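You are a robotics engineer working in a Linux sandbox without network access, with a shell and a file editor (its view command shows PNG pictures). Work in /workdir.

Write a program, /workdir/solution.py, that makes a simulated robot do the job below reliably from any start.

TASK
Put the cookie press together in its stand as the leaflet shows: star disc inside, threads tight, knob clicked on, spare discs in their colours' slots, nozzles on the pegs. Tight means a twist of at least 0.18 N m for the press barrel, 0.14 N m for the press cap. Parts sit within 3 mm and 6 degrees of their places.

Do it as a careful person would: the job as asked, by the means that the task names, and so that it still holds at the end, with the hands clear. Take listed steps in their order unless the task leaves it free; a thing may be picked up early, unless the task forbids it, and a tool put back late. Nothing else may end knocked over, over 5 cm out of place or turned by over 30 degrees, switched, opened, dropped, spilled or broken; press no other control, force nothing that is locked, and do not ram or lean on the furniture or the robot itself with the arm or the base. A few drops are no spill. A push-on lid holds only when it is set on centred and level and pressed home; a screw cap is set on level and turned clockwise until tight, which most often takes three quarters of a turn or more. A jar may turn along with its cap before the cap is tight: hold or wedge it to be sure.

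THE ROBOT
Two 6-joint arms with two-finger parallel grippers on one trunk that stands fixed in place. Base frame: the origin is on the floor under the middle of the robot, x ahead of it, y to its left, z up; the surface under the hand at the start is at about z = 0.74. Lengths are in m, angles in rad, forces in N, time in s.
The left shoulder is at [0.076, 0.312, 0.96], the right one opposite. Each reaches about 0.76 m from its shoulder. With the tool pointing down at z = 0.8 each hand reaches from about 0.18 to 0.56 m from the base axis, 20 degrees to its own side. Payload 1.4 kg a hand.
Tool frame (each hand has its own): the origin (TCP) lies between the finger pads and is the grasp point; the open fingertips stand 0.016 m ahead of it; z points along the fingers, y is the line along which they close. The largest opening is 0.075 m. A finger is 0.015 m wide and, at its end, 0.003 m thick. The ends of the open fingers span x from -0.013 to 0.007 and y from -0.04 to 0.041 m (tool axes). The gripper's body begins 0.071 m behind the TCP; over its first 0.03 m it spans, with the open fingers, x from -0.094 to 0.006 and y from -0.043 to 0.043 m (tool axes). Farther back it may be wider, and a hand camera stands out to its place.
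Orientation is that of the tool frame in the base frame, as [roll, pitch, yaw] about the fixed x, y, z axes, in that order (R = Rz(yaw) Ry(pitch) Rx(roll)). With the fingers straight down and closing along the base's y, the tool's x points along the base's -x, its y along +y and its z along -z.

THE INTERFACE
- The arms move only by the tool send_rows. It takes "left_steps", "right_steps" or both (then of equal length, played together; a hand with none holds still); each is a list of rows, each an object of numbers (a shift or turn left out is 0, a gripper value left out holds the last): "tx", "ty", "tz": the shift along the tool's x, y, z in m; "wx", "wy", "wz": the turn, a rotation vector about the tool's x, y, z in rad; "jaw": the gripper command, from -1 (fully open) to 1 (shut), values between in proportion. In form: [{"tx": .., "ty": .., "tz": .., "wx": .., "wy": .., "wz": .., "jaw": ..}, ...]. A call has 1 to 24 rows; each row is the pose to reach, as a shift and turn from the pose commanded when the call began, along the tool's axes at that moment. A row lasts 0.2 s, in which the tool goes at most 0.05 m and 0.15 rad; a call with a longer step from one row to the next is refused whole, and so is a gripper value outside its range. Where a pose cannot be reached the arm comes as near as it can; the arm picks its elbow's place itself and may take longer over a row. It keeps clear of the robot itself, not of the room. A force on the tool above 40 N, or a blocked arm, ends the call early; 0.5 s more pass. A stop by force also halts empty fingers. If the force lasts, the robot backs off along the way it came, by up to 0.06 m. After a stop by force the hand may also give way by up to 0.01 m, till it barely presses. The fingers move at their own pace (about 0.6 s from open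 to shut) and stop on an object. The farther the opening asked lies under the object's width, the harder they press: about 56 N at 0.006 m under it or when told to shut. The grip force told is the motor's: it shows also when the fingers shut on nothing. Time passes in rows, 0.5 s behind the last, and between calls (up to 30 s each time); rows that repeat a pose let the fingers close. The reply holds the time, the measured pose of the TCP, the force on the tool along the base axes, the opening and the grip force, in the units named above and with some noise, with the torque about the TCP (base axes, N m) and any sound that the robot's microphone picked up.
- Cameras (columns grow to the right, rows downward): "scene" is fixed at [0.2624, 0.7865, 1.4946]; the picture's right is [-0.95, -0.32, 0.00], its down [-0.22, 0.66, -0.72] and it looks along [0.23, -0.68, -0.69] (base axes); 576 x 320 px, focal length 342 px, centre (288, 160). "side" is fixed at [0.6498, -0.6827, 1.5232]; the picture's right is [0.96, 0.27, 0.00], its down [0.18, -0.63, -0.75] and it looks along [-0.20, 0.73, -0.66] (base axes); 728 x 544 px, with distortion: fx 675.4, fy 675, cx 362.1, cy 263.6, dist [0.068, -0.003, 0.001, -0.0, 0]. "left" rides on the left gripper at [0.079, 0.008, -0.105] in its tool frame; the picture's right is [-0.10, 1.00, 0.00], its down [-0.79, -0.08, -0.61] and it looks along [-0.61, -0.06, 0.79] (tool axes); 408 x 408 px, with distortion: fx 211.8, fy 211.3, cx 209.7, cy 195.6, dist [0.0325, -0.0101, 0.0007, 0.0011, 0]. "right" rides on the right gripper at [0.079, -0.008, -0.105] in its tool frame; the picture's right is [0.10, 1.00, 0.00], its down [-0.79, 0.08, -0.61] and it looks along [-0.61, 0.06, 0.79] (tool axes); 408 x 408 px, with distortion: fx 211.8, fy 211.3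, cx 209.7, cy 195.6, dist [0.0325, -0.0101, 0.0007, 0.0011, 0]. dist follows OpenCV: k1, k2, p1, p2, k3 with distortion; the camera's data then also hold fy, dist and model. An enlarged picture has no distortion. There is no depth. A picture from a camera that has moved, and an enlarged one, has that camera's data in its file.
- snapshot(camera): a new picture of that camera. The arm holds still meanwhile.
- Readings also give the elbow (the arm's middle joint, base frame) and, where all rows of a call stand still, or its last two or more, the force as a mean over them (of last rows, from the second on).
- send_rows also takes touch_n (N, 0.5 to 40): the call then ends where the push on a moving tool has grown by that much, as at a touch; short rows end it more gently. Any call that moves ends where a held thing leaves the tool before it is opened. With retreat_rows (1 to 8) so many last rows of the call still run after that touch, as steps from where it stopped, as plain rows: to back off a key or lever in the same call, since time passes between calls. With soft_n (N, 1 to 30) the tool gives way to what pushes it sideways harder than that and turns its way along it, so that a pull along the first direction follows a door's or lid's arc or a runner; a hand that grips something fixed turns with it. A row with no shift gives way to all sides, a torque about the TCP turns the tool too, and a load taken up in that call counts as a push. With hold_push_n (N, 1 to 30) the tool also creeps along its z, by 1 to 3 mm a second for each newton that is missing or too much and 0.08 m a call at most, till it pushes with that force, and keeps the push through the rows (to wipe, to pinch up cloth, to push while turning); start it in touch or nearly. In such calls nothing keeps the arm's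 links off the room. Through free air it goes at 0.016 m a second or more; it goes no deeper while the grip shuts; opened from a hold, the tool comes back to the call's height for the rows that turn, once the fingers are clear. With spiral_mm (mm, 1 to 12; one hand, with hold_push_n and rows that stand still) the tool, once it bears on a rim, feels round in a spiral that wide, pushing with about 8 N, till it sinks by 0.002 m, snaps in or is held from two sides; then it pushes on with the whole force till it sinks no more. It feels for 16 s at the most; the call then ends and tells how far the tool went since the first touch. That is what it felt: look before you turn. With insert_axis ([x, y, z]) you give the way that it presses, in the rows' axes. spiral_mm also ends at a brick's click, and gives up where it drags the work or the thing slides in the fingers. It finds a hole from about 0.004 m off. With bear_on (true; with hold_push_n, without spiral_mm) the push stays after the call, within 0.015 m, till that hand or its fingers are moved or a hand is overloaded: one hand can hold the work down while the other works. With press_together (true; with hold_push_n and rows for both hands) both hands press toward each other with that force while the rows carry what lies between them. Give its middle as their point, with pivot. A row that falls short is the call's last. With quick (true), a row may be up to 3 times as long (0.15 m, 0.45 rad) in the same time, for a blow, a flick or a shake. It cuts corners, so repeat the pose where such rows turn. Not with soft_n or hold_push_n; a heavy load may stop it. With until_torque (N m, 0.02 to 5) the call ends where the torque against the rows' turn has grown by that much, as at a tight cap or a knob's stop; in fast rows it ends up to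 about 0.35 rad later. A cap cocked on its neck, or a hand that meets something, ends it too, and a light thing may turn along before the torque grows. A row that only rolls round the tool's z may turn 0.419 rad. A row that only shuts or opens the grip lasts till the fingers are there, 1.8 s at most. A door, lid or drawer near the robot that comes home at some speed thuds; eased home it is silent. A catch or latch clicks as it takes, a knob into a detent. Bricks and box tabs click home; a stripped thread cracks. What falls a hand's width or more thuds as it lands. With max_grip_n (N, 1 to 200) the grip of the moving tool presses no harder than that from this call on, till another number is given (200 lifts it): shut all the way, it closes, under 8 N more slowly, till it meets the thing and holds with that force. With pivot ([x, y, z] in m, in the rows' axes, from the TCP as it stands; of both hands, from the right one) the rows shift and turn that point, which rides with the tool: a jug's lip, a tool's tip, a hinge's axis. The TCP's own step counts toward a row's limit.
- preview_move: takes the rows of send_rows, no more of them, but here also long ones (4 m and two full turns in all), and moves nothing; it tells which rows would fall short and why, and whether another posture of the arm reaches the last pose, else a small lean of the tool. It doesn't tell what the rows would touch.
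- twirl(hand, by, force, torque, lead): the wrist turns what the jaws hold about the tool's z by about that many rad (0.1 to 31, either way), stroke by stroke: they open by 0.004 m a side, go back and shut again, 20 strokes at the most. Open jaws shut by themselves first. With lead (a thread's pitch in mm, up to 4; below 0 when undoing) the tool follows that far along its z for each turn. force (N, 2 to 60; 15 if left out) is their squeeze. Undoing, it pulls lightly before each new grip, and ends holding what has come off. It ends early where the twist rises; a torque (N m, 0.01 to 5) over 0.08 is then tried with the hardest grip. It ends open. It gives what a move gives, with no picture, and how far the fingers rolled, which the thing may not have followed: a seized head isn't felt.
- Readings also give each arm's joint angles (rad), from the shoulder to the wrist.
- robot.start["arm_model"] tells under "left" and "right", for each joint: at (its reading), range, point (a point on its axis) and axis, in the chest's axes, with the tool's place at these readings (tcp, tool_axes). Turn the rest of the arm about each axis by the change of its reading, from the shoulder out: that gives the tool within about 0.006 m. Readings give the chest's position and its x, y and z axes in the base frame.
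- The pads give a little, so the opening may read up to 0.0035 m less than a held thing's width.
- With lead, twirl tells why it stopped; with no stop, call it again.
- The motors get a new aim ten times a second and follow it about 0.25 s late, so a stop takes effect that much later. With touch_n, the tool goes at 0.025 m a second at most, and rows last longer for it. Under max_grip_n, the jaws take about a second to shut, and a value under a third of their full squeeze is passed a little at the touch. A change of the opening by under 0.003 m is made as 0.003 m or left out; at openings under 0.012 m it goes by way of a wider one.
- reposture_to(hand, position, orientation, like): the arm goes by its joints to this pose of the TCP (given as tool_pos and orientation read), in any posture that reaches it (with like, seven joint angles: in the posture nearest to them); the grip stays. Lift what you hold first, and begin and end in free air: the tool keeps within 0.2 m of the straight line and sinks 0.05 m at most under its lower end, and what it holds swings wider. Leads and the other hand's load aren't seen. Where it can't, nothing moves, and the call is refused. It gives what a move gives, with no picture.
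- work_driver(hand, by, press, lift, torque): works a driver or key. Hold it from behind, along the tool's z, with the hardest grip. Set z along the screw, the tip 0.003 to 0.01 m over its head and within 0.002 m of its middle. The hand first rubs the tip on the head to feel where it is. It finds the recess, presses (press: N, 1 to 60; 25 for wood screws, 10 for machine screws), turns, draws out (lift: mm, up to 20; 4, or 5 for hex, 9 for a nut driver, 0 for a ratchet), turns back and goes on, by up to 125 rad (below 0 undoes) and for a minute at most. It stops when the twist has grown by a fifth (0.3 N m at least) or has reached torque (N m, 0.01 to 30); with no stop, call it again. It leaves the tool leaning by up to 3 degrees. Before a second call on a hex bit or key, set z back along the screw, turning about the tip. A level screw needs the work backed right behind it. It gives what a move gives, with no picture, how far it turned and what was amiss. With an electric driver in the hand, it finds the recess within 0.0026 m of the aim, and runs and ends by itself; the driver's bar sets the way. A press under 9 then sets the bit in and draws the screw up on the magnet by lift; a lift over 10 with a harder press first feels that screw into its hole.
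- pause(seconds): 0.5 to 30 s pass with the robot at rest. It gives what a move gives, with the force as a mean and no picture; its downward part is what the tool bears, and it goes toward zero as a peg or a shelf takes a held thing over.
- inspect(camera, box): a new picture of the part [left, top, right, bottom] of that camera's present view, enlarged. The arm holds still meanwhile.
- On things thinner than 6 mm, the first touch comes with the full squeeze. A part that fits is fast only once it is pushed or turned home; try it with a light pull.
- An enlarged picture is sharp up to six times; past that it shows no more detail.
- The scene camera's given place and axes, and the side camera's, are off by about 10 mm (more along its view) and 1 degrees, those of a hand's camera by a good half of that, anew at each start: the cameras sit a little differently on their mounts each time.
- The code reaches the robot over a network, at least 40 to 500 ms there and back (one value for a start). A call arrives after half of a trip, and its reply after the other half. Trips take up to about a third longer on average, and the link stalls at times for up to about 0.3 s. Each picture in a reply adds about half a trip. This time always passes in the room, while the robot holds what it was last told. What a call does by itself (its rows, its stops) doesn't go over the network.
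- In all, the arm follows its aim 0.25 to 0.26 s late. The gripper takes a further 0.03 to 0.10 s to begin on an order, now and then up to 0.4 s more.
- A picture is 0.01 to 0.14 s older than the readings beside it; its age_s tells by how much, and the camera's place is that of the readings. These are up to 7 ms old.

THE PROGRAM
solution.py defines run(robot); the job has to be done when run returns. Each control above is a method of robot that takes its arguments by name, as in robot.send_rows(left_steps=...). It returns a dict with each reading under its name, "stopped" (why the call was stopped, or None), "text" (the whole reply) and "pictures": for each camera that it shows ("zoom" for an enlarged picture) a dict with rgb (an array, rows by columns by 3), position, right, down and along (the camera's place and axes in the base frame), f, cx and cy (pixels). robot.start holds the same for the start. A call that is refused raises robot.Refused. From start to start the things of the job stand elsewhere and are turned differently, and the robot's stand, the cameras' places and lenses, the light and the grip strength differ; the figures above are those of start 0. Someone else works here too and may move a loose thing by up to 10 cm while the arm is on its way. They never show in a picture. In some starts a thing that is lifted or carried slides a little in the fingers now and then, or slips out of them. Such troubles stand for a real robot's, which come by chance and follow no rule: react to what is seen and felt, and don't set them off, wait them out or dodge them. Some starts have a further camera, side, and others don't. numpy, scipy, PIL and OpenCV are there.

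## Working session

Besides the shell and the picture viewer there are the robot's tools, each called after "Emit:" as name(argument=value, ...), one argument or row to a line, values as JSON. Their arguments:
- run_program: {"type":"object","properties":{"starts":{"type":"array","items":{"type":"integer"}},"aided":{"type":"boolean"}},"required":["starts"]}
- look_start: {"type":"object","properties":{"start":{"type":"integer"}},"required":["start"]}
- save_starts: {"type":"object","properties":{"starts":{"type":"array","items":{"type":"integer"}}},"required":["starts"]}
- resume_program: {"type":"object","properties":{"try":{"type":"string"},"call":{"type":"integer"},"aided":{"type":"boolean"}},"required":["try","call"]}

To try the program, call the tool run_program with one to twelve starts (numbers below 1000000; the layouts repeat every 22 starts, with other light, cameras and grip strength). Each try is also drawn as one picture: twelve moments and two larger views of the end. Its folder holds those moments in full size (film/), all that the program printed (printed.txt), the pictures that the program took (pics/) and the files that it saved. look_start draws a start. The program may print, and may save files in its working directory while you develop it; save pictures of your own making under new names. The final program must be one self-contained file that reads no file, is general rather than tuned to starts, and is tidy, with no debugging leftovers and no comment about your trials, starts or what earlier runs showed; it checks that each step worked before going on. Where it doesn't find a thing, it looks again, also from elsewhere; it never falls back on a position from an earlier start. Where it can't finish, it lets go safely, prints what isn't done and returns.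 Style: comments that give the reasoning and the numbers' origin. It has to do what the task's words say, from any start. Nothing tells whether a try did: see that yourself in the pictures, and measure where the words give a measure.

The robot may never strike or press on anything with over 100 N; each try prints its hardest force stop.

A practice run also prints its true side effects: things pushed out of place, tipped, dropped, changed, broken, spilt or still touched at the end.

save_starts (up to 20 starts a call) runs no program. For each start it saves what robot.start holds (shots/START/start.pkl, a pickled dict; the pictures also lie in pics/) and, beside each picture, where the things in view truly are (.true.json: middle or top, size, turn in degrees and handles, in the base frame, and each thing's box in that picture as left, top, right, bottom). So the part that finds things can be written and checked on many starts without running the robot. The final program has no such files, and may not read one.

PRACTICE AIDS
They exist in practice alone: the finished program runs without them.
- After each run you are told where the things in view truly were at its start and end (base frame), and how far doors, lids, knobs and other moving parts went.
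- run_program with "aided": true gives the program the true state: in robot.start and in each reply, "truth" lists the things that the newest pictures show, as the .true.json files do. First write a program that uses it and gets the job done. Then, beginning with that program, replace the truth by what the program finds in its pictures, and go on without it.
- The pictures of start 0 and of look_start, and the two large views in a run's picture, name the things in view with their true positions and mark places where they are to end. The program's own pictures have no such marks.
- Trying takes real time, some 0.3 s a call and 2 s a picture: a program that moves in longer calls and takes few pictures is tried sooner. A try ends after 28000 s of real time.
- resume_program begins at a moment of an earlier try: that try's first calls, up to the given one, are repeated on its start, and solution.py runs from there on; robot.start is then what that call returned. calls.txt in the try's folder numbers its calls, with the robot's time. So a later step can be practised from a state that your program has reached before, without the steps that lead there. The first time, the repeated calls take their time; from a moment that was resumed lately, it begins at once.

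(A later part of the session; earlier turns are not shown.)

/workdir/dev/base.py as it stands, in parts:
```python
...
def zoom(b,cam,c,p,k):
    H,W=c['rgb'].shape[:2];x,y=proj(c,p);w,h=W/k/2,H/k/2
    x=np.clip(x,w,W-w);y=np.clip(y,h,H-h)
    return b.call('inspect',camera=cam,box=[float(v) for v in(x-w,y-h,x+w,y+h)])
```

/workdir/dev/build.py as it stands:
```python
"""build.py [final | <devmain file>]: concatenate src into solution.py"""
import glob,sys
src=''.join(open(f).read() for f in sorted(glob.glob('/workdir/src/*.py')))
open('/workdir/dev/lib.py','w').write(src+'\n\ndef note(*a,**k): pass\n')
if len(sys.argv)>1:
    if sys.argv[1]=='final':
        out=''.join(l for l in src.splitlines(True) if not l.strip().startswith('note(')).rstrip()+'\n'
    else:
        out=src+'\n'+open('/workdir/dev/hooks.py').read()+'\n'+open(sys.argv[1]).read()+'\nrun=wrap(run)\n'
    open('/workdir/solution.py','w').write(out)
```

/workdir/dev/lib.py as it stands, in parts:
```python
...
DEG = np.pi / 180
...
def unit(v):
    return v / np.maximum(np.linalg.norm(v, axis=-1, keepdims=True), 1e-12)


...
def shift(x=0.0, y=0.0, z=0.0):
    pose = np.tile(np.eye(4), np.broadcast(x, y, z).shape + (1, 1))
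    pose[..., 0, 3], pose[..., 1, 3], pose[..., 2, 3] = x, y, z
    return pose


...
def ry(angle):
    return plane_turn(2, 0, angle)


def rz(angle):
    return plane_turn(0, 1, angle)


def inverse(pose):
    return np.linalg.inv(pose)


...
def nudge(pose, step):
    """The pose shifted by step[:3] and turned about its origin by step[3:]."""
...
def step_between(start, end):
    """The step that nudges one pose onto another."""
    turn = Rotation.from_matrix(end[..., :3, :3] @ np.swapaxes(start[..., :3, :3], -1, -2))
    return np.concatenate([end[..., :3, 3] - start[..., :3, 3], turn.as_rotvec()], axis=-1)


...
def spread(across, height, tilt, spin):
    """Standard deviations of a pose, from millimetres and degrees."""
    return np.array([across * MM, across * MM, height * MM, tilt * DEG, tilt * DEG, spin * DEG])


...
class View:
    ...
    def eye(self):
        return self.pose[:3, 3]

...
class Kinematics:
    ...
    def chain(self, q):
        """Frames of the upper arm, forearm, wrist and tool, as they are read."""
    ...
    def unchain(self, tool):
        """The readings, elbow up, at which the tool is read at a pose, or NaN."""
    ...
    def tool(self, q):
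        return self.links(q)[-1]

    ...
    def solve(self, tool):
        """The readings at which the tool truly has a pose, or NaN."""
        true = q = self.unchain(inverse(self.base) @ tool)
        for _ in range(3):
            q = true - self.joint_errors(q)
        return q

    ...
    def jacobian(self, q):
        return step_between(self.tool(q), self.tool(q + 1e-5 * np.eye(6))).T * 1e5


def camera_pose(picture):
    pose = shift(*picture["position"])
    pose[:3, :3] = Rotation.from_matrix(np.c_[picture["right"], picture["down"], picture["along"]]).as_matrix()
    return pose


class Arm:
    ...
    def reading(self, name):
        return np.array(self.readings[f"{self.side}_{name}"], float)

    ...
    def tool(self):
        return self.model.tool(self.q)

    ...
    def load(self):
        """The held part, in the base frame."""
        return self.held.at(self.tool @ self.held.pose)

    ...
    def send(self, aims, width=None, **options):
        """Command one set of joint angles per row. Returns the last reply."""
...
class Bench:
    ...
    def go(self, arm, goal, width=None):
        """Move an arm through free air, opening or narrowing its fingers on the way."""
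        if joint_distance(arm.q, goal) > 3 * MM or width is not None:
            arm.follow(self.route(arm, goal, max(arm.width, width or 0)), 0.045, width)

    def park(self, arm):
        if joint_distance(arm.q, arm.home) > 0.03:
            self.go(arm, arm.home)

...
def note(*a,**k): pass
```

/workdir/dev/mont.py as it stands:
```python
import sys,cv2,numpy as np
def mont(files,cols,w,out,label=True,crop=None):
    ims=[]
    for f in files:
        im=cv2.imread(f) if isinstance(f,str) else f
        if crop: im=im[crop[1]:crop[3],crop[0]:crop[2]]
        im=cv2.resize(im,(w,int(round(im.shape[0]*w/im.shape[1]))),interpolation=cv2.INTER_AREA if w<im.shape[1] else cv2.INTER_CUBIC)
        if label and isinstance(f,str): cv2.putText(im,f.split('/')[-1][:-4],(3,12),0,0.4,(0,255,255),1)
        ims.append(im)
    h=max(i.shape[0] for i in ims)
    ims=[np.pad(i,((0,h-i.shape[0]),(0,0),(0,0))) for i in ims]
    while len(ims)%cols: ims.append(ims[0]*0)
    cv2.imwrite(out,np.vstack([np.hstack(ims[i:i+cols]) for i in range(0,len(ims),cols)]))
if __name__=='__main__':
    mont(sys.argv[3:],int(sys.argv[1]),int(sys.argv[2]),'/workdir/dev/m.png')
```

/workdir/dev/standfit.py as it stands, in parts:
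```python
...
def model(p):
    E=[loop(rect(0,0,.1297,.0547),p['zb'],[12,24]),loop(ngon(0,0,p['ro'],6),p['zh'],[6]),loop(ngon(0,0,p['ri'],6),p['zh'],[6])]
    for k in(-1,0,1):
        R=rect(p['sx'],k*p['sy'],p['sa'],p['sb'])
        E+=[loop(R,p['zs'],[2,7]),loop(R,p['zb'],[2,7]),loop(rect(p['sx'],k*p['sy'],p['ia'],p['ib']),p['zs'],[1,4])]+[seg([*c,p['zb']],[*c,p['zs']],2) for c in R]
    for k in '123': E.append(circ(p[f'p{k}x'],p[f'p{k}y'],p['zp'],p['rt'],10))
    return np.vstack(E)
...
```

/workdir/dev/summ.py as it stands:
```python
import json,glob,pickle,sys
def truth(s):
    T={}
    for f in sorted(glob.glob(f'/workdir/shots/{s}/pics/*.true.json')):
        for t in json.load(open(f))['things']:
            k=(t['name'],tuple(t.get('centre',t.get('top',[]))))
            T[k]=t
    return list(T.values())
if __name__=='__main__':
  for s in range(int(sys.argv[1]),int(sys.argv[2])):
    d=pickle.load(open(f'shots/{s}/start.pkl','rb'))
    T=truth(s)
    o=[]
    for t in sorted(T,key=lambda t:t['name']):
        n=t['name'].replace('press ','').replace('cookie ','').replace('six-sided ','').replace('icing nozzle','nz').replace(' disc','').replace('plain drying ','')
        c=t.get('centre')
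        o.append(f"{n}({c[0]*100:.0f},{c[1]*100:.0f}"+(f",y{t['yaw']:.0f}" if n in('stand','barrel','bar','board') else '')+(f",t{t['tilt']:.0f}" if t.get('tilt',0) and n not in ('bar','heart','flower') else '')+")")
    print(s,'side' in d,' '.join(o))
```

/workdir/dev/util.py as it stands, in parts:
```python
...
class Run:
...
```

```bash
cd /workdir; cut -d']' -f2- runs/012_start2/log.txt
```

```text
 0 -0.23 -0.79  0.56  0.32  0.17 -0.28 |  0.23  0.79 -0.56 -0.32 -0.17  0.28 |  0.36  0.03 -0.48 -4.00 -1.25  0.76 2.9
 R  1.77  1.42 -1.60  1.72  1.66  1.49 |  0.23  0.58 -0.40  0.28  0.34  0.51 |  0.31 -0.59 -1.33 -8.06 -0.96  0.19 3.7
 R  1.78  1.40 -1.61  1.72  1.66  1.49 |  0.32  0.70 -0.49  0.38  0.44  0.61 |  0.32  0.05 -0.40 -3.50 -1.06  0.37 4.5
 R  1.91  1.40 -1.60  1.73  1.67  1.60 |  0.29  0.80 -0.60  0.47  0.53  0.60 | -0.24 -0.29 -0.65 -3.91  0.88 -0.05 5.4
 R  2.17  1.42 -1.61  1.71  2.06  2.01 |  0.13  0.88 -0.69  0.59  0.24  0.29 | -0.03 -0.16 -0.42 -2.62  0.19  0.31 6.2
 R  2.17  1.42 -1.61  1.71  2.06  2.01 |  0.23  0.98 -0.79  0.69  0.34  0.39 |  0.14 -0.15 -0.48 -3.10 -0.53  0.40 7.0
 R  2.35  2.07 -2.28  2.44  2.34  2.41 |  0.15  0.43 -0.22  0.06  0.16  0.09 |  0.31 -0.45 -0.91 -5.29 -0.88  0.45 7.8
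 R  2.36  2.07 -2.29  2.43  2.34  2.41 |  0.24  0.53 -0.31  0.17  0.26  0.19 |  0.05 -0.27 -0.67 -4.06 -0.12  0.35 8.7
 R  2.43  2.09 -2.29  2.42  2.36  2.52 |  0.27  0.61 -0.41  0.28  0.34  0.18 |  0.20  0.06 -0.07 -0.99 -0.66  0.31 9.5
 R  2.43  2.09 -2.29  2.42  2.36  2.52 |  0.37  0.71 -0.51  0.38  0.44  0.28 |  0.03  0.01 -0.37 -3.13 -0.22  0.39 10.3
 R  2.68  2.10 -2.30  2.51  2.63  2.52 |  0.22  0.80 -0.60  0.39  0.27  0.38 |  0.39 -0.21 -0.65 -4.17 -0.98  0.16 11.1
 R-  0.14  1.19 -0.56  0.41  0.18  0.29 | -0.24 -1.29  0.66 -0.51 -0.28 -0.39 |  0.08 -0.06  0.42  3.75 -0.38 -0.19 12.0
 R- -0.01  0.90 -0.51  0.41  0.15  0.29 | -0.19 -1.10  0.71 -0.61 -0.35 -0.49 |  0.39  0.15  0.52  3.54 -1.26  0.34 12.8
 R- -0.01  0.90 -0.51  0.41  0.15  0.29 | -0.29 -1.20  0.81 -0.71 -0.45 -0.59 |  0.10  0.22  0.72  4.83 -0.50 -0.09 13.6
 R- -0.26  0.64 -0.09  0.12 -0.22 -0.23 | -0.14 -1.04  0.49 -0.52 -0.18 -0.17 |  0.02 -0.05  0.20  1.83 -0.16 -0.36 14.4
 R- -0.26  0.63 -0.10  0.12 -0.22 -0.23 | -0.24 -1.13  0.60 -0.62 -0.28 -0.27 | -0.17 -0.15  0.09  1.43  0.20 -0.44 15.3
 R- -0.44  0.61 -0.10  0.13 -0.33 -0.29 | -0.16 -1.21  0.70 -0.73 -0.27 -0.31 | -0.18  0.05  0.30  2.23  0.32 -0.18 16.1
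 R- -0.47 -0.01  0.68 -0.81 -0.44 -0.29 | -0.23 -0.69  0.02  0.11 -0.26 -0.41 | -0.18  0.22  0.53  3.17  0.29 -0.11 16.9
 D  2.12  1.30 -1.51  1.82  2.14  2.12 |  0.18  1.00 -0.79  0.48  0.16  0.18 |  0.20  0.02  0.25  1.96 -0.55  0.18 18.3
 D  2.22  1.36 -1.62  2.02  2.14  2.17 |  0.18  1.04 -0.78  0.38  0.26  0.23 |  0.01 -0.35 -0.40 -1.79  0.15  0.03 19.6
 D  2.32  1.36 -1.65  2.11  2.13  2.18 |  0.18  1.14 -0.85  0.39  0.37  0.32 |  0.15  0.22 -0.12 -1.94 -0.53  0.34 20.8
 D  2.38  1.86 -2.13  2.34  2.33  2.18 |  0.22  0.74 -0.47  0.26  0.27  0.42 |  0.21 -0.13 -0.57 -3.96 -0.47  0.20 22.0
 D  2.53  1.92 -2.52  2.49  2.36  2.18 |  0.17  0.78 -0.18  0.21  0.34  0.52 | -0.12  0.22  0.03 -0.96  0.48  0.23 23.3
 D  2.68  2.49 -3.02  3.12  2.75  2.58 |  0.12  0.31  0.22 -0.32  0.05  0.22 | -0.05 -0.33 -0.97 -6.33  0.16  0.19 24.5
 D  2.66  2.47 -3.02  2.78  2.64  2.58 |  0.24  0.43  0.12  0.12  0.26  0.32 |  0.01 -0.00  0.28  2.40  0.02  0.08 25.7
 D  2.70  2.51 -2.91  2.65  2.65  2.58 |  0.30  0.49 -0.09  0.35  0.35  0.42 |  0.28  0.31  0.50  2.59 -0.91  0.22 26.9
 D  2.82  2.49 -2.70  2.64  2.93  2.92 |  0.28  0.61 -0.40  0.46  0.17  0.18 | -0.09 -0.33 -0.80 -5.07  0.15 -0.15 28.1
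 D  2.97  2.57 -2.83  3.16  3.03  2.98 |  0.23  0.63 -0.37  0.04  0.17  0.22 | -0.16 -0.27 -0.86 -6.01  0.33  0.29 29.4
 D-  0.49  1.68 -1.01  0.72  0.61  0.69 | -0.29 -1.48  0.81 -0.52 -0.41 -0.49 | -0.35  0.01  0.25  2.11  0.99 -0.21 30.6
 D-  0.34  1.27 -0.92  0.64  0.22  0.40 | -0.24 -1.17  0.82 -0.54 -0.12 -0.30 | -0.24  0.31  0.73  4.37  0.75 -0.45 31.8
 D-  0.24  1.23 -0.62  0.40  0.24  0.28 | -0.24 -1.23  0.62 -0.40 -0.24 -0.28 |  0.09 -0.29  0.05  1.85 -0.32 -0.09 33.0
 D-  0.07  1.18 -0.66  0.43  0.16  0.18 | -0.17 -1.28  0.76 -0.53 -0.26 -0.28 | -0.05 -0.14  0.49  4.71 -0.06 -0.27 34.3
 D-  0.04  1.20 -0.52  0.33  0.17  0.12 | -0.24 -1.40  0.72 -0.53 -0.37 -0.32 | -0.27 -0.39 -0.10  1.17  0.53 -0.24 35.5
 D- -0.12  0.93 -0.52  0.33 -0.06  0.00 | -0.18 -1.23  0.82 -0.63 -0.24 -0.30 | -0.19 -0.13  0.33  3.49  0.17 -0.01 36.7
 D- -0.16  0.79 -0.18  0.11 -0.33 -0.23 | -0.24 -1.19  0.58 -0.51 -0.07 -0.17 | -0.24 -0.10  0.54  4.64  0.36 -0.66 38.0
 real 21 in calls 21
```

```bash
cd /workdir/dev; cat > t8.py <<'E'
from util import *
f=lambda v:' '.join('%7.1f'%x for x in v)
for rn in (11,12):
    r=Run(rn);side='left'
    a=r.arms[side];P=None;Tb=None
    for n,name,k,o in r.log:
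        if name=='reposture_to' and k['hand']==side:
            P=shift(*k['position']);P[:3,:3]=Rotation.from_euler('xyz',k['orientation']).as_matrix()
        if name=='send_rows' and side+'_steps' in k:
            row=k[side+'_steps'][-1];st=np.array([row[x] for x in('tx','ty','tz','wx','wy','wz')]);P=P@nudge(np.eye(4),st)
        r.readings.update(o);w=lambda e:((np.array(e)+1)%(2*np.pi)-1)*1000
        if (rn==11 and 8<n<34) or (rn==12 and 19<n<30):print(n,f(P[:3,3]*1000),f(w(Rotation.from_matrix(P[:3,:3]).as_euler('xyz'))),'|',f(a.reading('tool_pos')*1000),w(a.reading('orientation')).round(),a.reading('wrist_force'))
E
python3 t8.py
```

```text
9   504.5   296.4   948.3  3204.4   356.0  3144.7 |   503.4   294.8   951.1 [3199.  363. 3141.] [1.3 0.2 0.1]
10   504.5   296.4   948.3  3207.9   356.0  3144.7 |   503.0   294.6   950.3 [3204.  359. 3143.] [-2.9  0.5 -0.4]
11   504.5   296.4   948.3  3211.4   356.0  3144.7 |   503.0   294.7   950.3 [3204.  359. 3143.] [-4.   0.6 -1.2]
12   504.5   296.4   948.3  3214.9   356.0  3144.7 |   503.1   294.7   950.3 [3204.  359. 3143.] [-3.8 -0.2 -1.6]
13   504.5   296.4   948.3  3218.4   356.0  3144.7 |   504.7   295.7   950.4 [3213.  365. 3147.] [-4.5 -0.4 -1.1]
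14   504.5   296.4   948.3  3221.9   356.0  3144.7 |   504.6   295.2   950.5 [3220.  365. 3147.] [-1.5 -0.9 -0.3]
15   504.5   296.4   948.3  3225.3   356.0  3144.7 |   504.6   295.2   950.5 [3220.  365. 3147.] [-2.6 -0.6 -0.6]
16   504.5   296.4   948.3  3228.8   356.0  3144.7 |   504.0   294.9   950.3 [3220.  363. 3147.] [-4.1 -1.4 -1. ]
17   504.5   296.4   948.3  3232.3   356.0  3144.7 |   504.3   295.1   950.4 [3225.  361. 3143.] [-4.  -0.8 -0.9]
18   504.5   296.4   948.3  3230.7   303.8  3139.7 |   504.8   295.3   950.1 [3225.  318. 3138.] [ 0.8 -0.8  0.3]
19   504.5   296.4   948.3  3230.7   303.8  3139.7 |   504.8   295.3   949.9 [3225.  318. 3138.] [-0.6 -0.5 -0.7]
20   504.5   296.4   948.3  3230.7   303.8  3139.7 |   504.8   295.3   949.9 [3225.  318. 3138.] [-1.2 -0.4 -0.2]
21   504.5   296.4   948.3  3230.7   303.8  3139.7 |   504.8   295.4   949.9 [3225.  318. 3140.] [-1.5  0.6  0.1]
22   504.5   296.4   948.3  3230.6   300.4  3139.4 |   504.4   295.4   950.2 [3225.  307. 3140.] [-3.5  0.5 -1.5]
23   504.5   296.4   948.3  3230.5   296.9  3139.1 |   504.4   295.4   950.2 [3225.  307. 3140.] [-3.1 -0.3 -1.6]
24   504.5   296.4   948.3  3230.4   293.4  3138.7 |   504.5   295.5   950.3 [3225.  307. 3140.] [-2.9  0.2 -0.6]
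25   504.5   296.4   948.3  3230.3   289.9  3138.4 |   504.2   295.8   950.7 [3225.  298. 3140.] [-2.8 -1.5 -1.6]
26   504.5   296.4   948.3  3230.2   286.5  3138.1 |   504.2   295.8   950.7 [3225.  298. 3140.] [-2.2 -0.7 -1.3]
27   504.5   296.4   948.3  3230.2   283.0  3137.8 |   504.1   295.4   950.2 [3227.  290. 3140.] [-3.5  0.  -0.6]
28   504.5   296.4   948.3  3230.1   279.5  3137.4 |   503.8   295.7   950.3 [3227.  290. 3140.] [-2.9 -0.4 -0.7]
29   504.5   296.4   948.3  3230.0   276.0  3137.1 |   503.9   295.7   950.3 [3227.  290. 3140.] [-3.2  0.3 -0.1]
30   504.8   306.4   947.4  3230.0   276.0  3137.1 |   504.1   304.8   950.4 [3223.  290. 3142.] [-4.  -0.6 -2.1]
31   504.8   306.6   947.4  3230.0   276.0  3137.1 |   504.2   304.9   950.5 [3223.  290. 3142.] [-3.6  0.  -1.6]
32   504.8   306.7   947.4  3230.0   276.0  3137.1 |   504.3   305.2   949.5 [3227.  286. 3138.] [-4.5 -0.5 -1.5]
33   504.8   306.9   947.4  3230.0   276.0  3137.1 |   504.4   305.2   949.6 [3227.  288. 3138.] [-2.4 -0.6 -0.8]
20   503.7   283.5   941.4  3124.7   317.1  3146.7 |   502.7   284.7   945.1 [3127.  330. 3147.] [1.4 0.6 0. ]
21   503.6   283.0   941.1  3123.5   315.4  3146.7 |   502.2   283.9   945.2 [3128.  326. 3145.] [-0.9  0.1 -1. ]
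22   503.6   282.4   940.8  3122.2   313.8  3146.8 |   502.0   283.1   945.3 [3128.  326. 3145.] [-1.6  0.6  0.7]
23   503.5   281.9   940.5  3120.9   312.2  3146.8 |   502.9   283.1   943.8 [3124.  321. 3143.] [-2.9  0.8 -0.4]
24   503.5   281.3   940.2  3119.6   310.6  3146.9 |   503.9   282.1   945.2 [3124.  324. 3142.] [-0.7 -0.2  0.8]
25   503.4   280.7   939.9  3118.3   309.0  3146.9 |   503.2   281.7   943.2 [3119.  313. 3145.] [-4.6  0.1 -1. ]
26   503.4   280.2   939.7  3117.0   307.4  3147.0 |   504.6   281.5   943.5 [3121.  320. 3145.] [ 1.7  0.  -0.1]
27   503.3   279.6   939.4  3115.7   305.8  3147.0 |   504.6   281.2   942.7 [3121.  320. 3145.] [1.9 0.8 1. ]
28   503.3   279.1   939.1  3114.4   304.2  3147.1 |   503.8   280.9   941.9 [3115.  316. 3148.] [-3.5 -0.2 -0.9]
29   503.2   278.5   938.8  3113.1   302.6  3147.1 |   502.1   280.0   941.7 [3115.  309. 3147.] [-4.1 -0.2 -0.6]
```

```bash
cd /workdir; cat > dev/m2.py <<'E'
def run(robot):
    b=Bench(robot);u=spread(1,1,1,1)
    f=lambda v:' '.join('%5.2f'%x for x in v)
    for a,T in ((b.arms[0],shift(.5,.3,.95)@ry(np.pi-20*DEG)),(b.arms[1],shift(.5,.05,.99)@rz(.67)@ry(np.pi-35*DEG)),(b.arms[1],shift(.52,-.25,.93)@rz(1.6)@ry(np.pi))):
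        g=a.model.solve(T);b.go(a,g)
        J=a.model.jacobian(g);w=unit(b.random.normal(size=(100,3)));N=np.linalg.solve(J,np.c_[0*w,w].T).T;n=N[np.abs(N).min(1).argmax()];note('n',n)
        for amp,fr in ((2.5,(.5,0)),(2.5,(.6,.3,.1,0)),(1.5,(.5,0))):
            lead=np.sign(n)*np.array([.22,.8,.6,.45,.35,.35])*DEG;corr=np.zeros(6);o=[]
            for i in range(6):
                m=n*amp*DEG
                a.send([g+corr-m-lead]+[g+corr-m*k+lead for k in fr])
                e=step_between(a.tool,T);o.append(e/u)
                corr+=np.linalg.solve(J,np.r_[e[:3],0,0,0])/(1+.5*i)
            o=np.array(o);note(amp,len(fr),*[f(x[:3])+' |' for x in o],o[:,3:].mean(0).round(2),o[:,3:].std(0).round(2),f((a.aim-a.q)/DEG))
        b.park(a)
E
python3 dev/build.py dev/m2.py
```

```text
(no output)
```

Emit:
run_program(
  starts=[2],
  aided=true,
)

```text
start 2: the program ran to its end; ended at 93 s after 62 calls; force stops 0; side effects: none; picture: runs/013_start2/film.png
truly, at the start (base frame, m): cookie press stand middle [0.438, 0.05, 0.756], turned 15.0 degrees; six-sided press ring middle [0.473, 0.301, 0.76], turned 95.0 degrees; star disc middle [0.451, -0.26, 0.761], turned 102.0 degrees; heart disc middle [0.501, -0.264, 0.773], turned 82.0 degrees; flower disc middle [0.58, -0.275, 0.773], turned 82.0 degrees; bar disc middle [0.541, -0.269, 0.773], turned 82.0 degrees; press plunger middle [0.624, -0.146, 0.806], turned 73.0 degrees; icing nozzle middle [0.48, 0.369, 0.771], turned -22.0 degrees; icing nozzle middle [0.58, 0.34, 0.771], turned 65.0 degrees; icing nozzle middle [0.525, 0.404, 0.771], turned 83.0 degrees; press barrel middle [0.622, 0.409, 0.774], turned 163.0 degrees; press cap middle [0.583, 0.272, 0.758], turned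 -86.0 degrees; press knob middle [0.614, -0.302, 0.763], turned 90.0 degrees; plain drying board middle [0.537, 0.352, 0.745], turned -97.0 degrees; striped tea towel middle [0.57, -0.43, 0.763], its own corners [[0.57, -0.462, 0.741], [0.68, -0.37, 0.749], [0.567, -0.375, 0.779], [0.414, -0.519, 0.741]], 21% lying open; slotted drying board middle [0.528, -0.212, 0.752], turned -98.0 degrees
truly, at the end (base frame, m): cookie press stand middle [0.438, 0.05, 0.756], turned 15.0 degrees; six-sided press ring middle [0.473, 0.301, 0.76], turned 95.0 degrees; star disc middle [0.451, -0.26, 0.761], turned 102.0 degrees; heart disc middle [0.501, -0.264, 0.773], turned 82.0 degrees; flower disc middle [0.58, -0.275, 0.773], turned 82.0 degrees; bar disc middle [0.541, -0.269, 0.773], turned 82.0 degrees; press plunger middle [0.624, -0.146, 0.806], turned 73.0 degrees; icing nozzle middle [0.48, 0.369, 0.771], turned -22.0 degrees; icing nozzle middle [0.58, 0.34, 0.771], turned 65.0 degrees; icing nozzle middle [0.525, 0.404, 0.771], turned 83.0 degrees; press barrel middle [0.622, 0.409, 0.774], turned 163.0 degrees; press cap middle [0.583, 0.272, 0.758], turned -86.0 degrees; press knob middle [0.614, -0.302, 0.763], turned 90.0 degrees; striped tea towel middle [0.57, -0.43, 0.763], its own corners [[0.57, -0.462, 0.741], [0.68, -0.37, 0.749], [0.567, -0.375, 0.779], [0.414, -0.519, 0.741]], 21% lying open; plain drying board middle [0.537, 0.352, 0.745], turned -97.0 degrees; slotted drying board middle [0.528, -0.212, 0.752], turned -98.0 degrees
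```

```bash
cd /workdir; cut -d']' -f2- runs/013_start2/log.txt
```

```text
 n [ 0.339  0.327 -0.542  0.53   1.04   0.537]
 2.5 2  0.71 -1.25  0.05 | -0.46  0.22 -0.31 | -0.41  0.32 -0.55 | -0.55  0.94  0.29 | -0.01  0.40 -0.42 | -0.32 -0.32 -0.62 | [-0.02 -0.08 -0.08] [0.15 0.14 0.11]  0.26  0.86 -0.47  0.40  0.25  0.52
 2.5 4 -0.24 -0.03  0.44 |  0.42  0.08  0.67 | -0.52  0.12 -0.59 |  0.02 -0.03 -0.28 | -0.90 -0.71 -0.74 |  0.61 -0.47  0.05 | [ 0.12 -0.19 -0.01] [0.12 0.17 0.11]  0.38  0.47 -0.12 -0.04  0.57  0.37
 1.5 2  0.39 -0.47  1.28 | -0.02 -0.33 -0.60 |  0.12  0.32  0.39 | -1.18  0.13 -0.95 | -0.25  0.72 -0.94 |  0.55  0.81  0.72 | [-0.05 -0.19 -0.04] [0.14 0.1  0.05]  0.09  0.67 -0.62  0.38  0.17  0.27
 n [ 0.315 -0.326  0.657 -0.459  0.98  -0.329]
 2.5 2  0.27  0.52  2.84 |  0.16  0.25  0.30 | -0.59  0.96  2.18 | -1.03  0.54 -4.49 |  1.83  0.15  3.14 | -1.24 -1.30 -2.87 | [ 0.21 -0.17 -0.02] [0.3  0.25 0.1 ]  0.28 -0.63  0.09  0.10  0.35 -0.26
 2.5 4  0.42 -0.85  3.22 | -0.81 -0.19 -4.62 |  0.48  1.21  3.98 | -0.05  1.47  2.07 |  0.24  0.07 -6.92 |  0.74  0.32  6.53 | [ 0.15 -0.21 -0.06] [0.22 0.42 0.08]  0.27 -1.05 -0.29 -0.19  0.53 -0.52
 1.5 2  0.06  0.34  1.65 | -0.33 -0.34 -9.54 |  1.21  0.73 10.78 |  0.34 -0.80 -1.58 | -0.64  0.51  1.00 |  0.22  0.89  2.79 | [ 0.02 -0.07 -0.03] [0.34 0.37 0.11]  0.26 -0.29 -0.97  0.30  0.30 -0.35
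 n [ 0.294  0.462 -0.675  0.428  0.849  0.776]
 2.5 2 -13.59 -3.45  2.89 | 15.20  4.02  0.06 | -11.87 -1.08 -3.47 |  9.61  2.28 -0.38 | -1.51 -0.49 -2.54 |  1.01  0.18 -2.15 | [-0.41  1.4   0.01] [0.28 1.42 0.05]  0.37  0.82 -0.09  1.26  0.56  0.55
 2.5 4 -14.19 -2.82 -0.12 | 16.48  3.72  5.82 | -8.50 -2.48 -3.96 |  6.63  0.44  1.37 | -4.18 -1.31 -2.20 |  2.07  0.71 -1.79 | [-0.41  1.43  0.04] [0.32 1.49 0.12]  0.14  0.82 -0.56  1.49  0.23  0.29
 1.5 2 -14.25 -3.20 -0.44 | 14.02  2.68  5.21 | -2.76 -0.37 -1.89 | -0.38 -0.56 -2.87 |  3.65  0.84  0.90 |  1.89  0.16 -2.77 | [-0.3   1.37 -0.03] [0.32 1.12 0.1 ]  0.18  1.34 -1.14  1.72  0.47  0.41
 real 60 in calls 59
```

```bash
cd /workdir/dev; cat > t9.py <<'E'
from util import *
import itertools
seqs=[]
for rn,side,lo,hi in ((10,'left',43,80),(10,'right',147,184),(11,'left',3,60),(12,'left',20,60),(13,'left',2,21),(13,'right',23,42)):
    r=Run(rn);a=r.arms[side];P=None;qb=None;D=[]
    for n,name,k,o in r.log:
        if name=='inspect':continue
        if name=='reposture_to' and k['hand']==side:
            P=shift(*k['position']);P[:3,:3]=Rotation.from_euler('xyz',k['orientation']).as_matrix()
        r.readings.update(o);q=a.q
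        if name=='send_rows' and side+'_steps' in k:
            Ps=[P]+[P@nudge(np.eye(4),[row[x] for x in('tx','ty','tz','wx','wy','wz')]) for row in k[side+'_steps']];P=Ps[-1]
            if lo<n<hi: D.append((Ps,qb,q))
        qb=q
    seqs.append((a.model,D))
def sim(S,tp,to,lam,w,gain=1):
    out=[]
    for m,D in seqs:
        aim=m.unchain(D[0][0][0]);R=[]
        for Ps,qb,q in D:
            J=m.jacobian(qb);W=np.array([1,1,1,w,w,w]);Jw=J*W[:,None];G=gain*Jw.T@np.linalg.inv(Jw@Jw.T+lam**2*np.eye(6))*W
            A=m.unchain(np.array(Ps));x=qb.copy();F=np.array([.22,.9,.55,.4,.3,.3])*DEG
            for a0,a1 in zip(A,A[1:]):
                for s in range(1,S+1):
                    t=a0+(a1-a0)*s/S
                    for it in range(30):
                        e=J@(t-aim)
                        if e[:3]@e[:3]<tp*tp and e[3:]@e[3:]<to*to: break
                        aim=aim+G@e
                    x=np.clip(x,aim-F,aim+F)
            R.append((x-q)/DEG)
        out.append(np.sqrt(np.mean(np.square(R))))
    return np.array(out)
print(sim(1,1e-6,1e-6,1e-4,1))
res=[]
for p in itertools.product((1,2,4,20),(.0005,.001,.002),(.005,.01,.015,.02),(.01,.05),(1,.3,.1)):
    o=sim(*p);res.append((o.mean(),p,o))
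res.sort(key=lambda x:x[0])
for x in res[:12]: print(x)
print(np.min([x[2] for x in res],0))
E
time python3 t9.py
```

```text
[0.291 0.356 0.198 0.196 0.227 0.428]
(np.float64(0.28136950960722024), (4, 0.002, 0.005, 0.01, 1), array([0.284, 0.352, 0.198, 0.19 , 0.231, 0.434]))
(np.float64(0.2816268186144583), (4, 0.002, 0.005, 0.01, 0.3), array([0.284, 0.351, 0.197, 0.19 , 0.231, 0.437]))
(np.float64(0.28347011055405746), (1, 0.0005, 0.01, 0.01, 1), array([0.29 , 0.341, 0.199, 0.196, 0.228, 0.445]))
(np.float64(0.28372324339095584), (4, 0.001, 0.005, 0.01, 1), array([0.29 , 0.353, 0.199, 0.196, 0.231, 0.434]))
(np.float64(0.2839122153370812), (4, 0.0005, 0.005, 0.01, 1), array([0.29 , 0.352, 0.2  , 0.196, 0.231, 0.434]))
(np.float64(0.2840017741617474), (4, 0.001, 0.005, 0.01, 0.3), array([0.29 , 0.351, 0.199, 0.196, 0.231, 0.437]))
(np.float64(0.2840080562881619), (1, 0.002, 0.01, 0.01, 1), array([0.287, 0.351, 0.196, 0.196, 0.228, 0.445]))
(np.float64(0.28417177276697425), (4, 0.0005, 0.005, 0.01, 0.3), array([0.29 , 0.351, 0.2  , 0.196, 0.231, 0.437]))
(np.float64(0.2847829184342274), (1, 0.0005, 0.01, 0.01, 0.3), array([0.291, 0.336, 0.198, 0.196, 0.23 , 0.458]))
(np.float64(0.2848239687260045), (2, 0.002, 0.01, 0.01, 1), array([0.287, 0.351, 0.197, 0.196, 0.237, 0.441]))
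(np.float64(0.28486625862357784), (1, 0.001, 0.01, 0.01, 1), array([0.29 , 0.35 , 0.198, 0.196, 0.228, 0.445]))
(np.float64(0.28565149632285447), (2, 0.001, 0.01, 0.01, 1), array([0.291, 0.35 , 0.2  , 0.196, 0.237, 0.441]))
[0.284 0.336 0.151 0.173 0.228 0.434]
real	0m25.085s
user	0m25.110s
sys	0m0.104s
```

```bash
cd /workdir/dev; cat > t8.py <<'E'
from util import *
r=Run(10);fs=sorted(glob.glob(r.dir+'/pics/*zoom.json'));i=0;last=None
print(open(fs[20]).read())
for n,name,k,o in r.log:
    if name!='inspect': r.readings.update(o);last=n;continue
    c={k:(np.array(v) if isinstance(v,list) else v) for k,v in json.load(open(fs[i])).items()};i+=1
    a=r.arms[k['camera']];T=camera_pose(c)@inverse(a.model.mount)
    if last==n-1 and n<100: print(n,(step_between(a.model.chain(a.q)[-1],T)/spread(1,1,1,1)).round(2),((a.model.unchain(T)-a.q)/DEG).round(2))
E
python3 t8.py
```

```text
{"position": [0.1684, 0.2482, 1.0095], "right": [-0.0101, 0.7738, -0.6333], "down": [0.4727, 0.5619, 0.6789], "along": [0.8812, -0.2925, -0.3714], "f": 435.3, "cx": 203.0, "cy": 392.8, "age_s": 0.042}
4 [ 0.19  0.14  0.66  0.05 -0.05  0.05] [ 0.01  0.04 -0.19  0.07  0.02  0.06]
13 [-0.34 -0.31 -0.19  0.09 -0.   -0.11] [ 0.13  0.01  0.03  0.01  0.08 -0.  ]
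23 [ 1.84  0.45  0.62 -0.14 -0.05  0.05] [-0.21  0.22 -0.36  0.07 -0.15 -0.12]
26 [-0.17  1.35 -0.65  0.07 -0.11  0.05] [-0.21 -0.09  0.25 -0.16  0.01 -0.21]
28 [-0.17 -0.31  1.02  0.02 -0.02  0.02] [ 0.1  -0.16 -0.14  0.19  0.07  0.13]
30 [ 2.06  1.35  1.41  0.1  -0.26  0.02] [ 0.09  0.31 -0.41 -0.5  -0.06  0.35]
32 [ 1.25  0.33  0.63 -0.22  0.17  0.07] [-0.01  0.41 -0.7   0.53 -0.16  0.01]
34 [-0.73  0.48  0.47  0.02 -0.05  0.09] [-0.01 -0.36  0.5  -0.22  0.04  0.08]
36 [ 0.51  2.23  0.02  0.08 -0.13 -0.05] [-0.15 -0.56  1.03 -0.57  0.15 -0.22]
38 [ 0.06  1.52 -0.65  0.12 -0.05 -0.01] [-0.1  -0.17  0.38 -0.24  0.04 -0.18]
40 [ 1.24  0.47  1.4  -0.05 -0.07  0.02] [-0.36 -0.15 -0.16  0.05 -0.2  -0.33]
43 [ 0.97  1.86 -0.65  0.14 -0.14  0.04] [-0.85 -0.29  0.25 -0.06 -0.49 -0.68]
81 [ 0.01  0.03  0.12  0.05 -0.05  0.06] [ 0.02 -0.08  0.07 -0.1   0.06  0.08]
83 [ 0.08  2.    0.05 -0.   -0.14  0.04] [-0.29 -0.22  0.32 -0.32 -0.01 -0.27]
85 [ 0.86  0.55 -0.02 -0.    0.01  0.07] [-0.14  0.18 -0.15 -0.05 -0.04 -0.07]
87 [ 1.8   1.27  0.64 -0.19  0.06  0.15] [-0.09  0.51 -0.81  0.41 -0.13  0.09]
89 [ 0.35  0.41 -0.3  -0.01 -0.04  0.14] [-0.04  0.09  0.   -0.13  0.07  0.08]
91 [ 1.72  0.99  0.23 -0.18 -0.14  0.08] [-0.12  0.62 -1.09  0.39 -0.22 -0.01]
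93 [ 0.    0.26 -0.14  0.05 -0.02  0.07] [-0.01 -0.01  0.06 -0.12  0.05  0.05]
95 [-0.07  1.95  0.32  0.03 -0.15 -0.02] [-0.25 -0.2   0.28 -0.31  0.01 -0.28]
97 [ 1.34  0.88  0.19 -0.01 -0.01  0.07] [-0.13  0.26 -0.4   0.11 -0.04 -0.04]
99 [ 2.47  1.78  1.21  0.09 -0.38 -0.02] [-0.1   0.79 -1.63  0.48 -0.07 -0.11]
```

```bash
cd /workdir; cat > dev/m2.py <<'E'
def run(robot):
    b=Bench(robot);u=spread(1,1,1,1)
    f=lambda v:' '.join('%5.2f'%x for x in v)
    L=np.array([.22,.9,.6,.45,.35,.35])*DEG
    for a,T in ((b.arms[1],shift(.5,.05,.95)@rz(.67)@ry(np.pi-35*DEG)),(b.arms[0],shift(.5,.3,.93)@ry(np.pi-20*DEG))):
        g=a.model.solve(T);b.go(a,g)
        def poll(n):
            note('reply',f((a.aim-a.q)/DEG))
            for i in range(n):
                p=robot.inspect(camera=a.side,box=[0,0,100,100])['pictures']['zoom'];note('poll',f((a.aim-a.model.unchain(camera_pose(p)@inverse(a.model.mount)))/DEG))
        if a.side=='right':
            poll(5)
            for j in (0,1,3):
                a.send([a.aim+np.eye(6)[j]*3*DEG]);poll(2)
        for rows in (2,4,8):
            o=[];lg=[]
            for i in range(8):
                s=b.random.choice([-1,1],6);goal=a.q+s*b.random.uniform(.1,.6,6)*DEG
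                t=np.sin(np.arange(1,rows+1)/rows*np.pi/2)[:,None]
                a.send(a.aim+(goal+s*L-a.aim)*t);lg.append((a.aim-a.q)*s/DEG);o.append(step_between(a.tool,a.model.tool(goal))/u)
            note(rows,f(np.std(o,0)),'| lag',f(np.mean(lg,0)),'|',f(np.std(lg,0)))
        for j in (0,1,3):
            a.send(np.linspace(a.aim,a.q+L*np.eye(6)[j]*.7,4));o=[];q0=a.q
            for i in range(10): a.send([a.aim+np.eye(6)[j]*.1*DEG]);o.append((a.aim-a.q)[j]/DEG)
            note('stair',j,f(o),'|',f((a.q-q0)/DEG))
        b.park(a)
E
python3 dev/build.py dev/m2.py
```

```text
(no output)
```

Emit:
run_program(
  starts=[2],
  aided=true,
)

```text
start 2: the program ran to its end; ended at 152 s after 134 calls; force stops 0; side effects: none; picture: runs/014_start2/film.png
truly, at the start (base frame, m): cookie press stand middle [0.438, 0.05, 0.756], turned 15.0 degrees; six-sided press ring middle [0.473, 0.301, 0.76], turned 95.0 degrees; star disc middle [0.451, -0.26, 0.761], turned 102.0 degrees; heart disc middle [0.501, -0.264, 0.773], turned 82.0 degrees; flower disc middle [0.58, -0.275, 0.773], turned 82.0 degrees; bar disc middle [0.541, -0.269, 0.773], turned 82.0 degrees; press plunger middle [0.624, -0.146, 0.806], turned 73.0 degrees; icing nozzle middle [0.48, 0.369, 0.771], turned -22.0 degrees; icing nozzle middle [0.58, 0.34, 0.771], turned 65.0 degrees; icing nozzle middle [0.525, 0.404, 0.771], turned 83.0 degrees; press barrel middle [0.622, 0.409, 0.774], turned 163.0 degrees; press cap middle [0.583, 0.272, 0.758], turned -86.0 degrees; press knob middle [0.614, -0.302, 0.763], turned 90.0 degrees; plain drying board middle [0.537, 0.352, 0.745], turned -97.0 degrees; striped tea towel middle [0.57, -0.43, 0.763], its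 own corners [[0.57, -0.462, 0.741], [0.68, -0.37, 0.749], [0.567, -0.375, 0.779], [0.414, -0.519, 0.741]], 21% lying open; slotted drying board middle [0.528, -0.212, 0.752], turned -98.0 degrees
truly, at the end (base frame, m): cookie press stand middle [0.438, 0.05, 0.756], turned 15.0 degrees; six-sided press ring middle [0.473, 0.301, 0.76], turned 95.0 degrees; star disc middle [0.451, -0.26, 0.761], turned 102.0 degrees; heart disc middle [0.501, -0.264, 0.773], turned 82.0 degrees; flower disc middle [0.58, -0.275, 0.773], turned 82.0 degrees; bar disc middle [0.541, -0.269, 0.773], turned 82.0 degrees; press plunger middle [0.624, -0.146, 0.806], turned 73.0 degrees; icing nozzle middle [0.48, 0.369, 0.771], turned -22.0 degrees; icing nozzle middle [0.58, 0.34, 0.771], turned 65.0 degrees; icing nozzle middle [0.525, 0.404, 0.771], turned 83.0 degrees; press barrel middle [0.622, 0.409, 0.774], turned 163.0 degrees; press cap middle [0.583, 0.272, 0.758], turned -86.0 degrees; press knob middle [0.614, -0.302, 0.763], turned 90.0 degrees; plain drying board middle [0.537, 0.352, 0.745], turned -97.0 degrees; striped tea towel middle [0.57, -0.43, 0.763], its own corners [[0.57, -0.462, 0.741], [0.68, -0.37, 0.749], [0.567, -0.375, 0.779], [0.414, -0.519, 0.741]], 21% lying open; slotted drying board middle [0.528, -0.212, 0.752], turned -98.0 degrees
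```

```bash
cd /workdir; cut -d']' -f2- runs/014_start2/log.txt; sed -n 1,10p runs/014_start2/calls.txt
```

```text
 reply -0.24  1.26 -1.45  0.46 -0.50 -0.01
 poll -0.27  1.39 -1.59  0.54 -0.33  0.09
 poll -0.08  1.47 -1.66  0.57 -0.13  0.13
 poll -0.18  1.39 -1.61  0.60 -0.16  0.09
 poll -0.26  1.39 -1.57  0.59 -0.21  0.07
 poll -0.21  1.38 -1.57  0.58 -0.20  0.08
 reply  0.02  1.15 -1.05  0.34 -0.26 -0.18
 poll -0.01  1.36 -1.39  0.46 -0.17 -0.17
 poll -0.02  1.33 -1.36  0.46 -0.16 -0.16
 reply -0.06  1.49 -1.47  0.69 -0.27 -0.01
 poll  0.01  1.68 -1.76  0.82 -0.15  0.05
 poll  0.01  1.69 -1.75  0.81 -0.13  0.04
 reply -0.01  1.24 -1.16  0.98 -0.17 -0.06
 poll -0.01  1.42 -1.40  1.04 -0.12 -0.06
 poll -0.01  1.42 -1.40  1.04 -0.12 -0.05
 2  1.20  1.12  2.25  0.32  0.35  0.10 | lag  0.22  0.96  0.37  0.15  0.37  0.31 |  0.08  0.17  0.45  0.34  0.12  0.08
 4  1.72  1.81  3.83  0.40  0.38  0.13 | lag  0.18  0.87 -0.10 -0.03  0.33  0.29 |  0.09  0.25  0.32  0.33  0.13  0.15
 8  1.11  0.86  3.56  0.30  0.35  0.16 | lag  0.22  0.74  0.06  0.06  0.33  0.24 |  0.06  0.17  0.32  0.29  0.13  0.11
 stair 0  0.02  0.15  0.16  0.25  0.31  0.40  0.34  0.32  0.35  0.33 |  0.67  0.06  0.21 -0.10  0.01 -0.17
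 stair 1  0.67  0.75  0.77  0.85  0.91  1.00  0.70  0.76  0.82  0.92 |  0.03  0.68 -0.09 -0.20 -0.01  0.00
 stair 3  0.30  0.57  0.66 -0.05  0.03  0.10  0.21  0.31  0.31  0.41 | -0.05 -0.03  0.26  0.79 -0.04 -0.00
 2  1.56  0.72  1.52  0.07  0.36  0.09 | lag  0.23  0.74  0.40  0.21  0.36  0.39 |  0.09  0.22  0.23  0.30  0.15  0.12
 4  1.55  0.55  2.15  0.11  0.34  0.11 | lag  0.20  0.77  0.25  0.14  0.27  0.29 |  0.06  0.24  0.24  0.18  0.10  0.07
 8  1.69  0.18  2.84  0.17  0.36  0.16 | lag  0.24  0.77  0.15  0.08  0.22  0.35 |  0.07  0.19  0.31  0.22  0.18  0.19
 stair 0  0.12  0.04  0.19  0.25  0.28  0.39  0.32  0.26  0.36  0.24 |  0.77 -0.02 -0.45  0.14 -0.01 -0.05
 stair 1  0.69  0.37  0.45  0.49  0.60  0.70  0.32  0.43  0.53  0.63 | -0.00  0.99 -0.12  0.08  0.00 -0.00
 stair 3  0.23  0.30  0.43  0.39  0.49  0.59 -0.25 -0.08  0.03  0.09 |  0.00 -0.01 -0.16  1.05 -0.00 -0.00
 real 102 in calls 102
1 0.8 s reposture_to
2 4.5 s send_rows
3 4.6 s inspect
4 4.7 s inspect
5 4.9 s inspect
6 5.1 s inspect
7 5.3 s inspect
8 6.1 s send_rows
9 6.2 s inspect
10 6.4 s inspect
```

```bash
cd /workdir/dev; python3 - <<'E'
s=open('t9.py').read()
s=s[:s.index('def sim')].replace("(13,'right',23,42)","(13,'right',23,42),(14,'right',17,71),(14,'left',74,133)")
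s+='''
def sim(S,mode,*p):
    out=[]
    for m,D in seqs:
        aim=m.unchain(D[0][0][0]);R=[]
        for Ps,qb,q in D:
            J=m.jacobian(qb);Ji=np.linalg.inv(J);Jp=np.linalg.pinv(J[:3])
            A=m.unchain(np.array(Ps));x=qb.copy();F=np.array([.22,.9,.55,.4,.3,.3])*DEG
            if np.abs(A[-1]-A[0]).max()>.2: aim=A[-1];continue
            for a0,a1 in zip(A,A[1:]):
                for s in range(1,S+1):
                    t=a0+(a1-a0)*s/S
                    e=J@(t-aim)
                    if mode=='dead': aim=t if np.linalg.norm(e[3:])>p[0] else aim+Ji[:,:3]@e[:3]
                    if mode=='pos':
                        aim=aim+Jp@e[:3]
                        if np.linalg.norm(J[3:]@(t-aim))>p[0]: aim=t
                    if mode in('rpy','quat','rv','mat'):
                        T=m.chain(t)[-1];r=Rotation.from_matrix(T[:3,:3]);g=p[0];Q=lambda v:(v/g).round()*g
                        T[:3,:3]=(Rotation.from_euler(p[1],Q(r.as_euler(p[1]))) if mode=='rpy' else Rotation.from_quat(Q(r.as_quat())) if mode=='quat' else Rotation.from_rotvec(Q(r.as_rotvec())) if mode=='rv' else Rotation.from_matrix(Q(T[:3,:3]))).as_matrix();aim=m.unchain(T)
                    if mode=='slip':
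                        aim=t;lag=aim-x;sl=np.abs(lag)>F*p[0];x=np.where(sl,aim-np.sign(lag)*F*p[1],x);continue
                    x=np.clip(x,aim-F,aim+F)
            R.append((x-q)/DEG)
        out.append(np.sqrt(np.mean(np.square(R))))
    return np.array(out)
for p in [(1,'dead',0),*[(S,m,t) for m in('dead','pos') for S in(1,2,10) for t in(.005,.0087,.01,.015)],*[(1,'rpy',g,sq) for g in(.01,DEG/2) for sq in('xyz','XYZ','ZYZ')],*[(1,m,g) for m in('quat','rv','mat') for g in(.005,.01)],(10,'slip',1.3,.5),(2,'slip',1.3,.5),(2,'slip',1,.6),(2,'slip',.7,.7)]:
    o=sim(*p);print(p,o,o.mean().round(3))
'''
open('t9.py','w').write(s)
E
python3 t9.py
```

```text
(1, 'dead', 0) [0.291 0.362 0.198 0.196 0.227 0.428 0.24  0.184] 0.266
(1, 'dead', 0.005) [0.294 0.364 0.194 0.258 0.252 0.436 0.219 0.171] 0.273
(1, 'dead', 0.0087) [0.292 0.358 0.169 0.235 0.252 0.436 0.259 0.189] 0.274
(1, 'dead', 0.01) [0.293 0.358 0.173 0.238 0.227 0.428 0.293 0.193] 0.275
(1, 'dead', 0.015) [0.322 0.356 0.189 0.246 0.38  0.52  0.449 0.262] 0.341
(2, 'dead', 0.005) [0.294 0.365 0.176 0.248 0.252 0.436 0.215 0.176] 0.27
(2, 'dead', 0.0087) [0.298 0.337 0.189 0.231 0.252 0.436 0.26  0.189] 0.274
(2, 'dead', 0.01) [0.288 0.332 0.173 0.221 0.236 0.43  0.302 0.196] 0.272
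(2, 'dead', 0.015) [0.326 0.381 0.196 0.245 0.414 0.539 0.437 0.263] 0.35
(10, 'dead', 0.005) [0.301 0.352 0.177 0.222 0.247 0.451 0.214 0.165] 0.266
(10, 'dead', 0.0087) [0.315 0.347 0.188 0.215 0.35  0.492 0.264 0.199] 0.296
(10, 'dead', 0.01) [0.294 0.382 0.178 0.221 0.285 0.46  0.297 0.208] 0.291
(10, 'dead', 0.015) [0.372 0.398 0.206 0.24  0.439 0.541 0.443 0.277] 0.364
(1, 'pos', 0.005) [0.285 0.362 0.192 0.192 0.252 0.436 0.25  0.193] 0.27
(1, 'pos', 0.0087) [0.294 0.366 0.198 0.193 0.252 0.433 0.288 0.222] 0.281
(1, 'pos', 0.01) [0.298 0.363 0.198 0.194 0.227 0.428 0.293 0.225] 0.278
(1, 'pos', 0.015) [0.305 0.452 0.213 0.195 0.38  0.523 0.296 0.279] 0.33
(2, 'pos', 0.005) [0.284 0.359 0.198 0.185 0.252 0.436 0.255 0.194] 0.27
(2, 'pos', 0.0087) [0.285 0.365 0.207 0.194 0.252 0.434 0.289 0.221] 0.281
(2, 'pos', 0.01) [0.288 0.376 0.199 0.195 0.236 0.43  0.298 0.225] 0.281
(2, 'pos', 0.015) [0.313 0.451 0.207 0.195 0.414 0.541 0.302 0.27 ] 0.337
(10, 'pos', 0.005) [0.289 0.367 0.195 0.187 0.247 0.451 0.263 0.2  ] 0.275
(10, 'pos', 0.0087) [0.302 0.379 0.207 0.195 0.326 0.487 0.281 0.218] 0.299
(10, 'pos', 0.01) [0.316 0.403 0.192 0.195 0.366 0.503 0.288 0.218] 0.31
(10, 'pos', 0.015) [0.381 0.495 0.215 0.195 0.381 0.56  0.32  0.275] 0.353
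(1, 'rpy', 0.01, 'xyz') [0.306 0.447 0.208 0.287 0.331 0.638 0.24  0.186] 0.33
(1, 'rpy', 0.01, 'XYZ') [0.356 0.423 0.367 0.277 0.336 0.513 0.256 0.186] 0.339
(1, 'rpy', 0.01, 'ZYZ') [0.327 0.351 0.234 0.286 0.397 0.502 0.238 0.193] 0.316
(1, 'rpy', 0.008726646259971648, 'xyz') [0.314 0.435 0.17  0.272 0.366 0.714 0.246 0.187] 0.338
(1, 'rpy', 0.008726646259971648, 'XYZ') [0.315 0.329 0.327 0.262 0.378 0.541 0.251 0.182] 0.323
(1, 'rpy', 0.008726646259971648, 'ZYZ') [0.329 0.39  0.265 0.265 0.372 0.735 0.232 0.183] 0.346
(1, 'quat', 0.005) [0.341 0.467 0.385 0.296 0.441 0.42  0.266 0.192] 0.351
(1, 'quat', 0.01) [0.402 0.653 0.247 0.526 0.345 0.429 0.374 0.284] 0.408
(1, 'rv', 0.005) [0.315 0.375 0.254 0.237 0.188 0.446 0.222 0.178] 0.277
(1, 'rv', 0.01) [0.298 0.42  0.225 0.28  0.42  0.797 0.274 0.178] 0.361
(1, 'mat', 0.005) [0.291 0.41  0.18  0.214 0.186 0.37  0.228 0.178] 0.257
(1, 'mat', 0.01) [0.308 0.445 0.229 0.286 0.25  0.383 0.222 0.188] 0.289
(10, 'slip', 1.3, 0.5) [0.316 0.41  0.281 0.279 0.221 0.419 0.252 0.188] 0.296
(2, 'slip', 1.3, 0.5) [0.319 0.396 0.287 0.283 0.243 0.394 0.261 0.207] 0.299
(2, 'slip', 1, 0.6) [0.297 0.388 0.269 0.246 0.216 0.396 0.232 0.172] 0.277
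(2, 'slip', 0.7, 0.7) [0.283 0.376 0.262 0.269 0.192 0.399 0.226 0.165] 0.272
```

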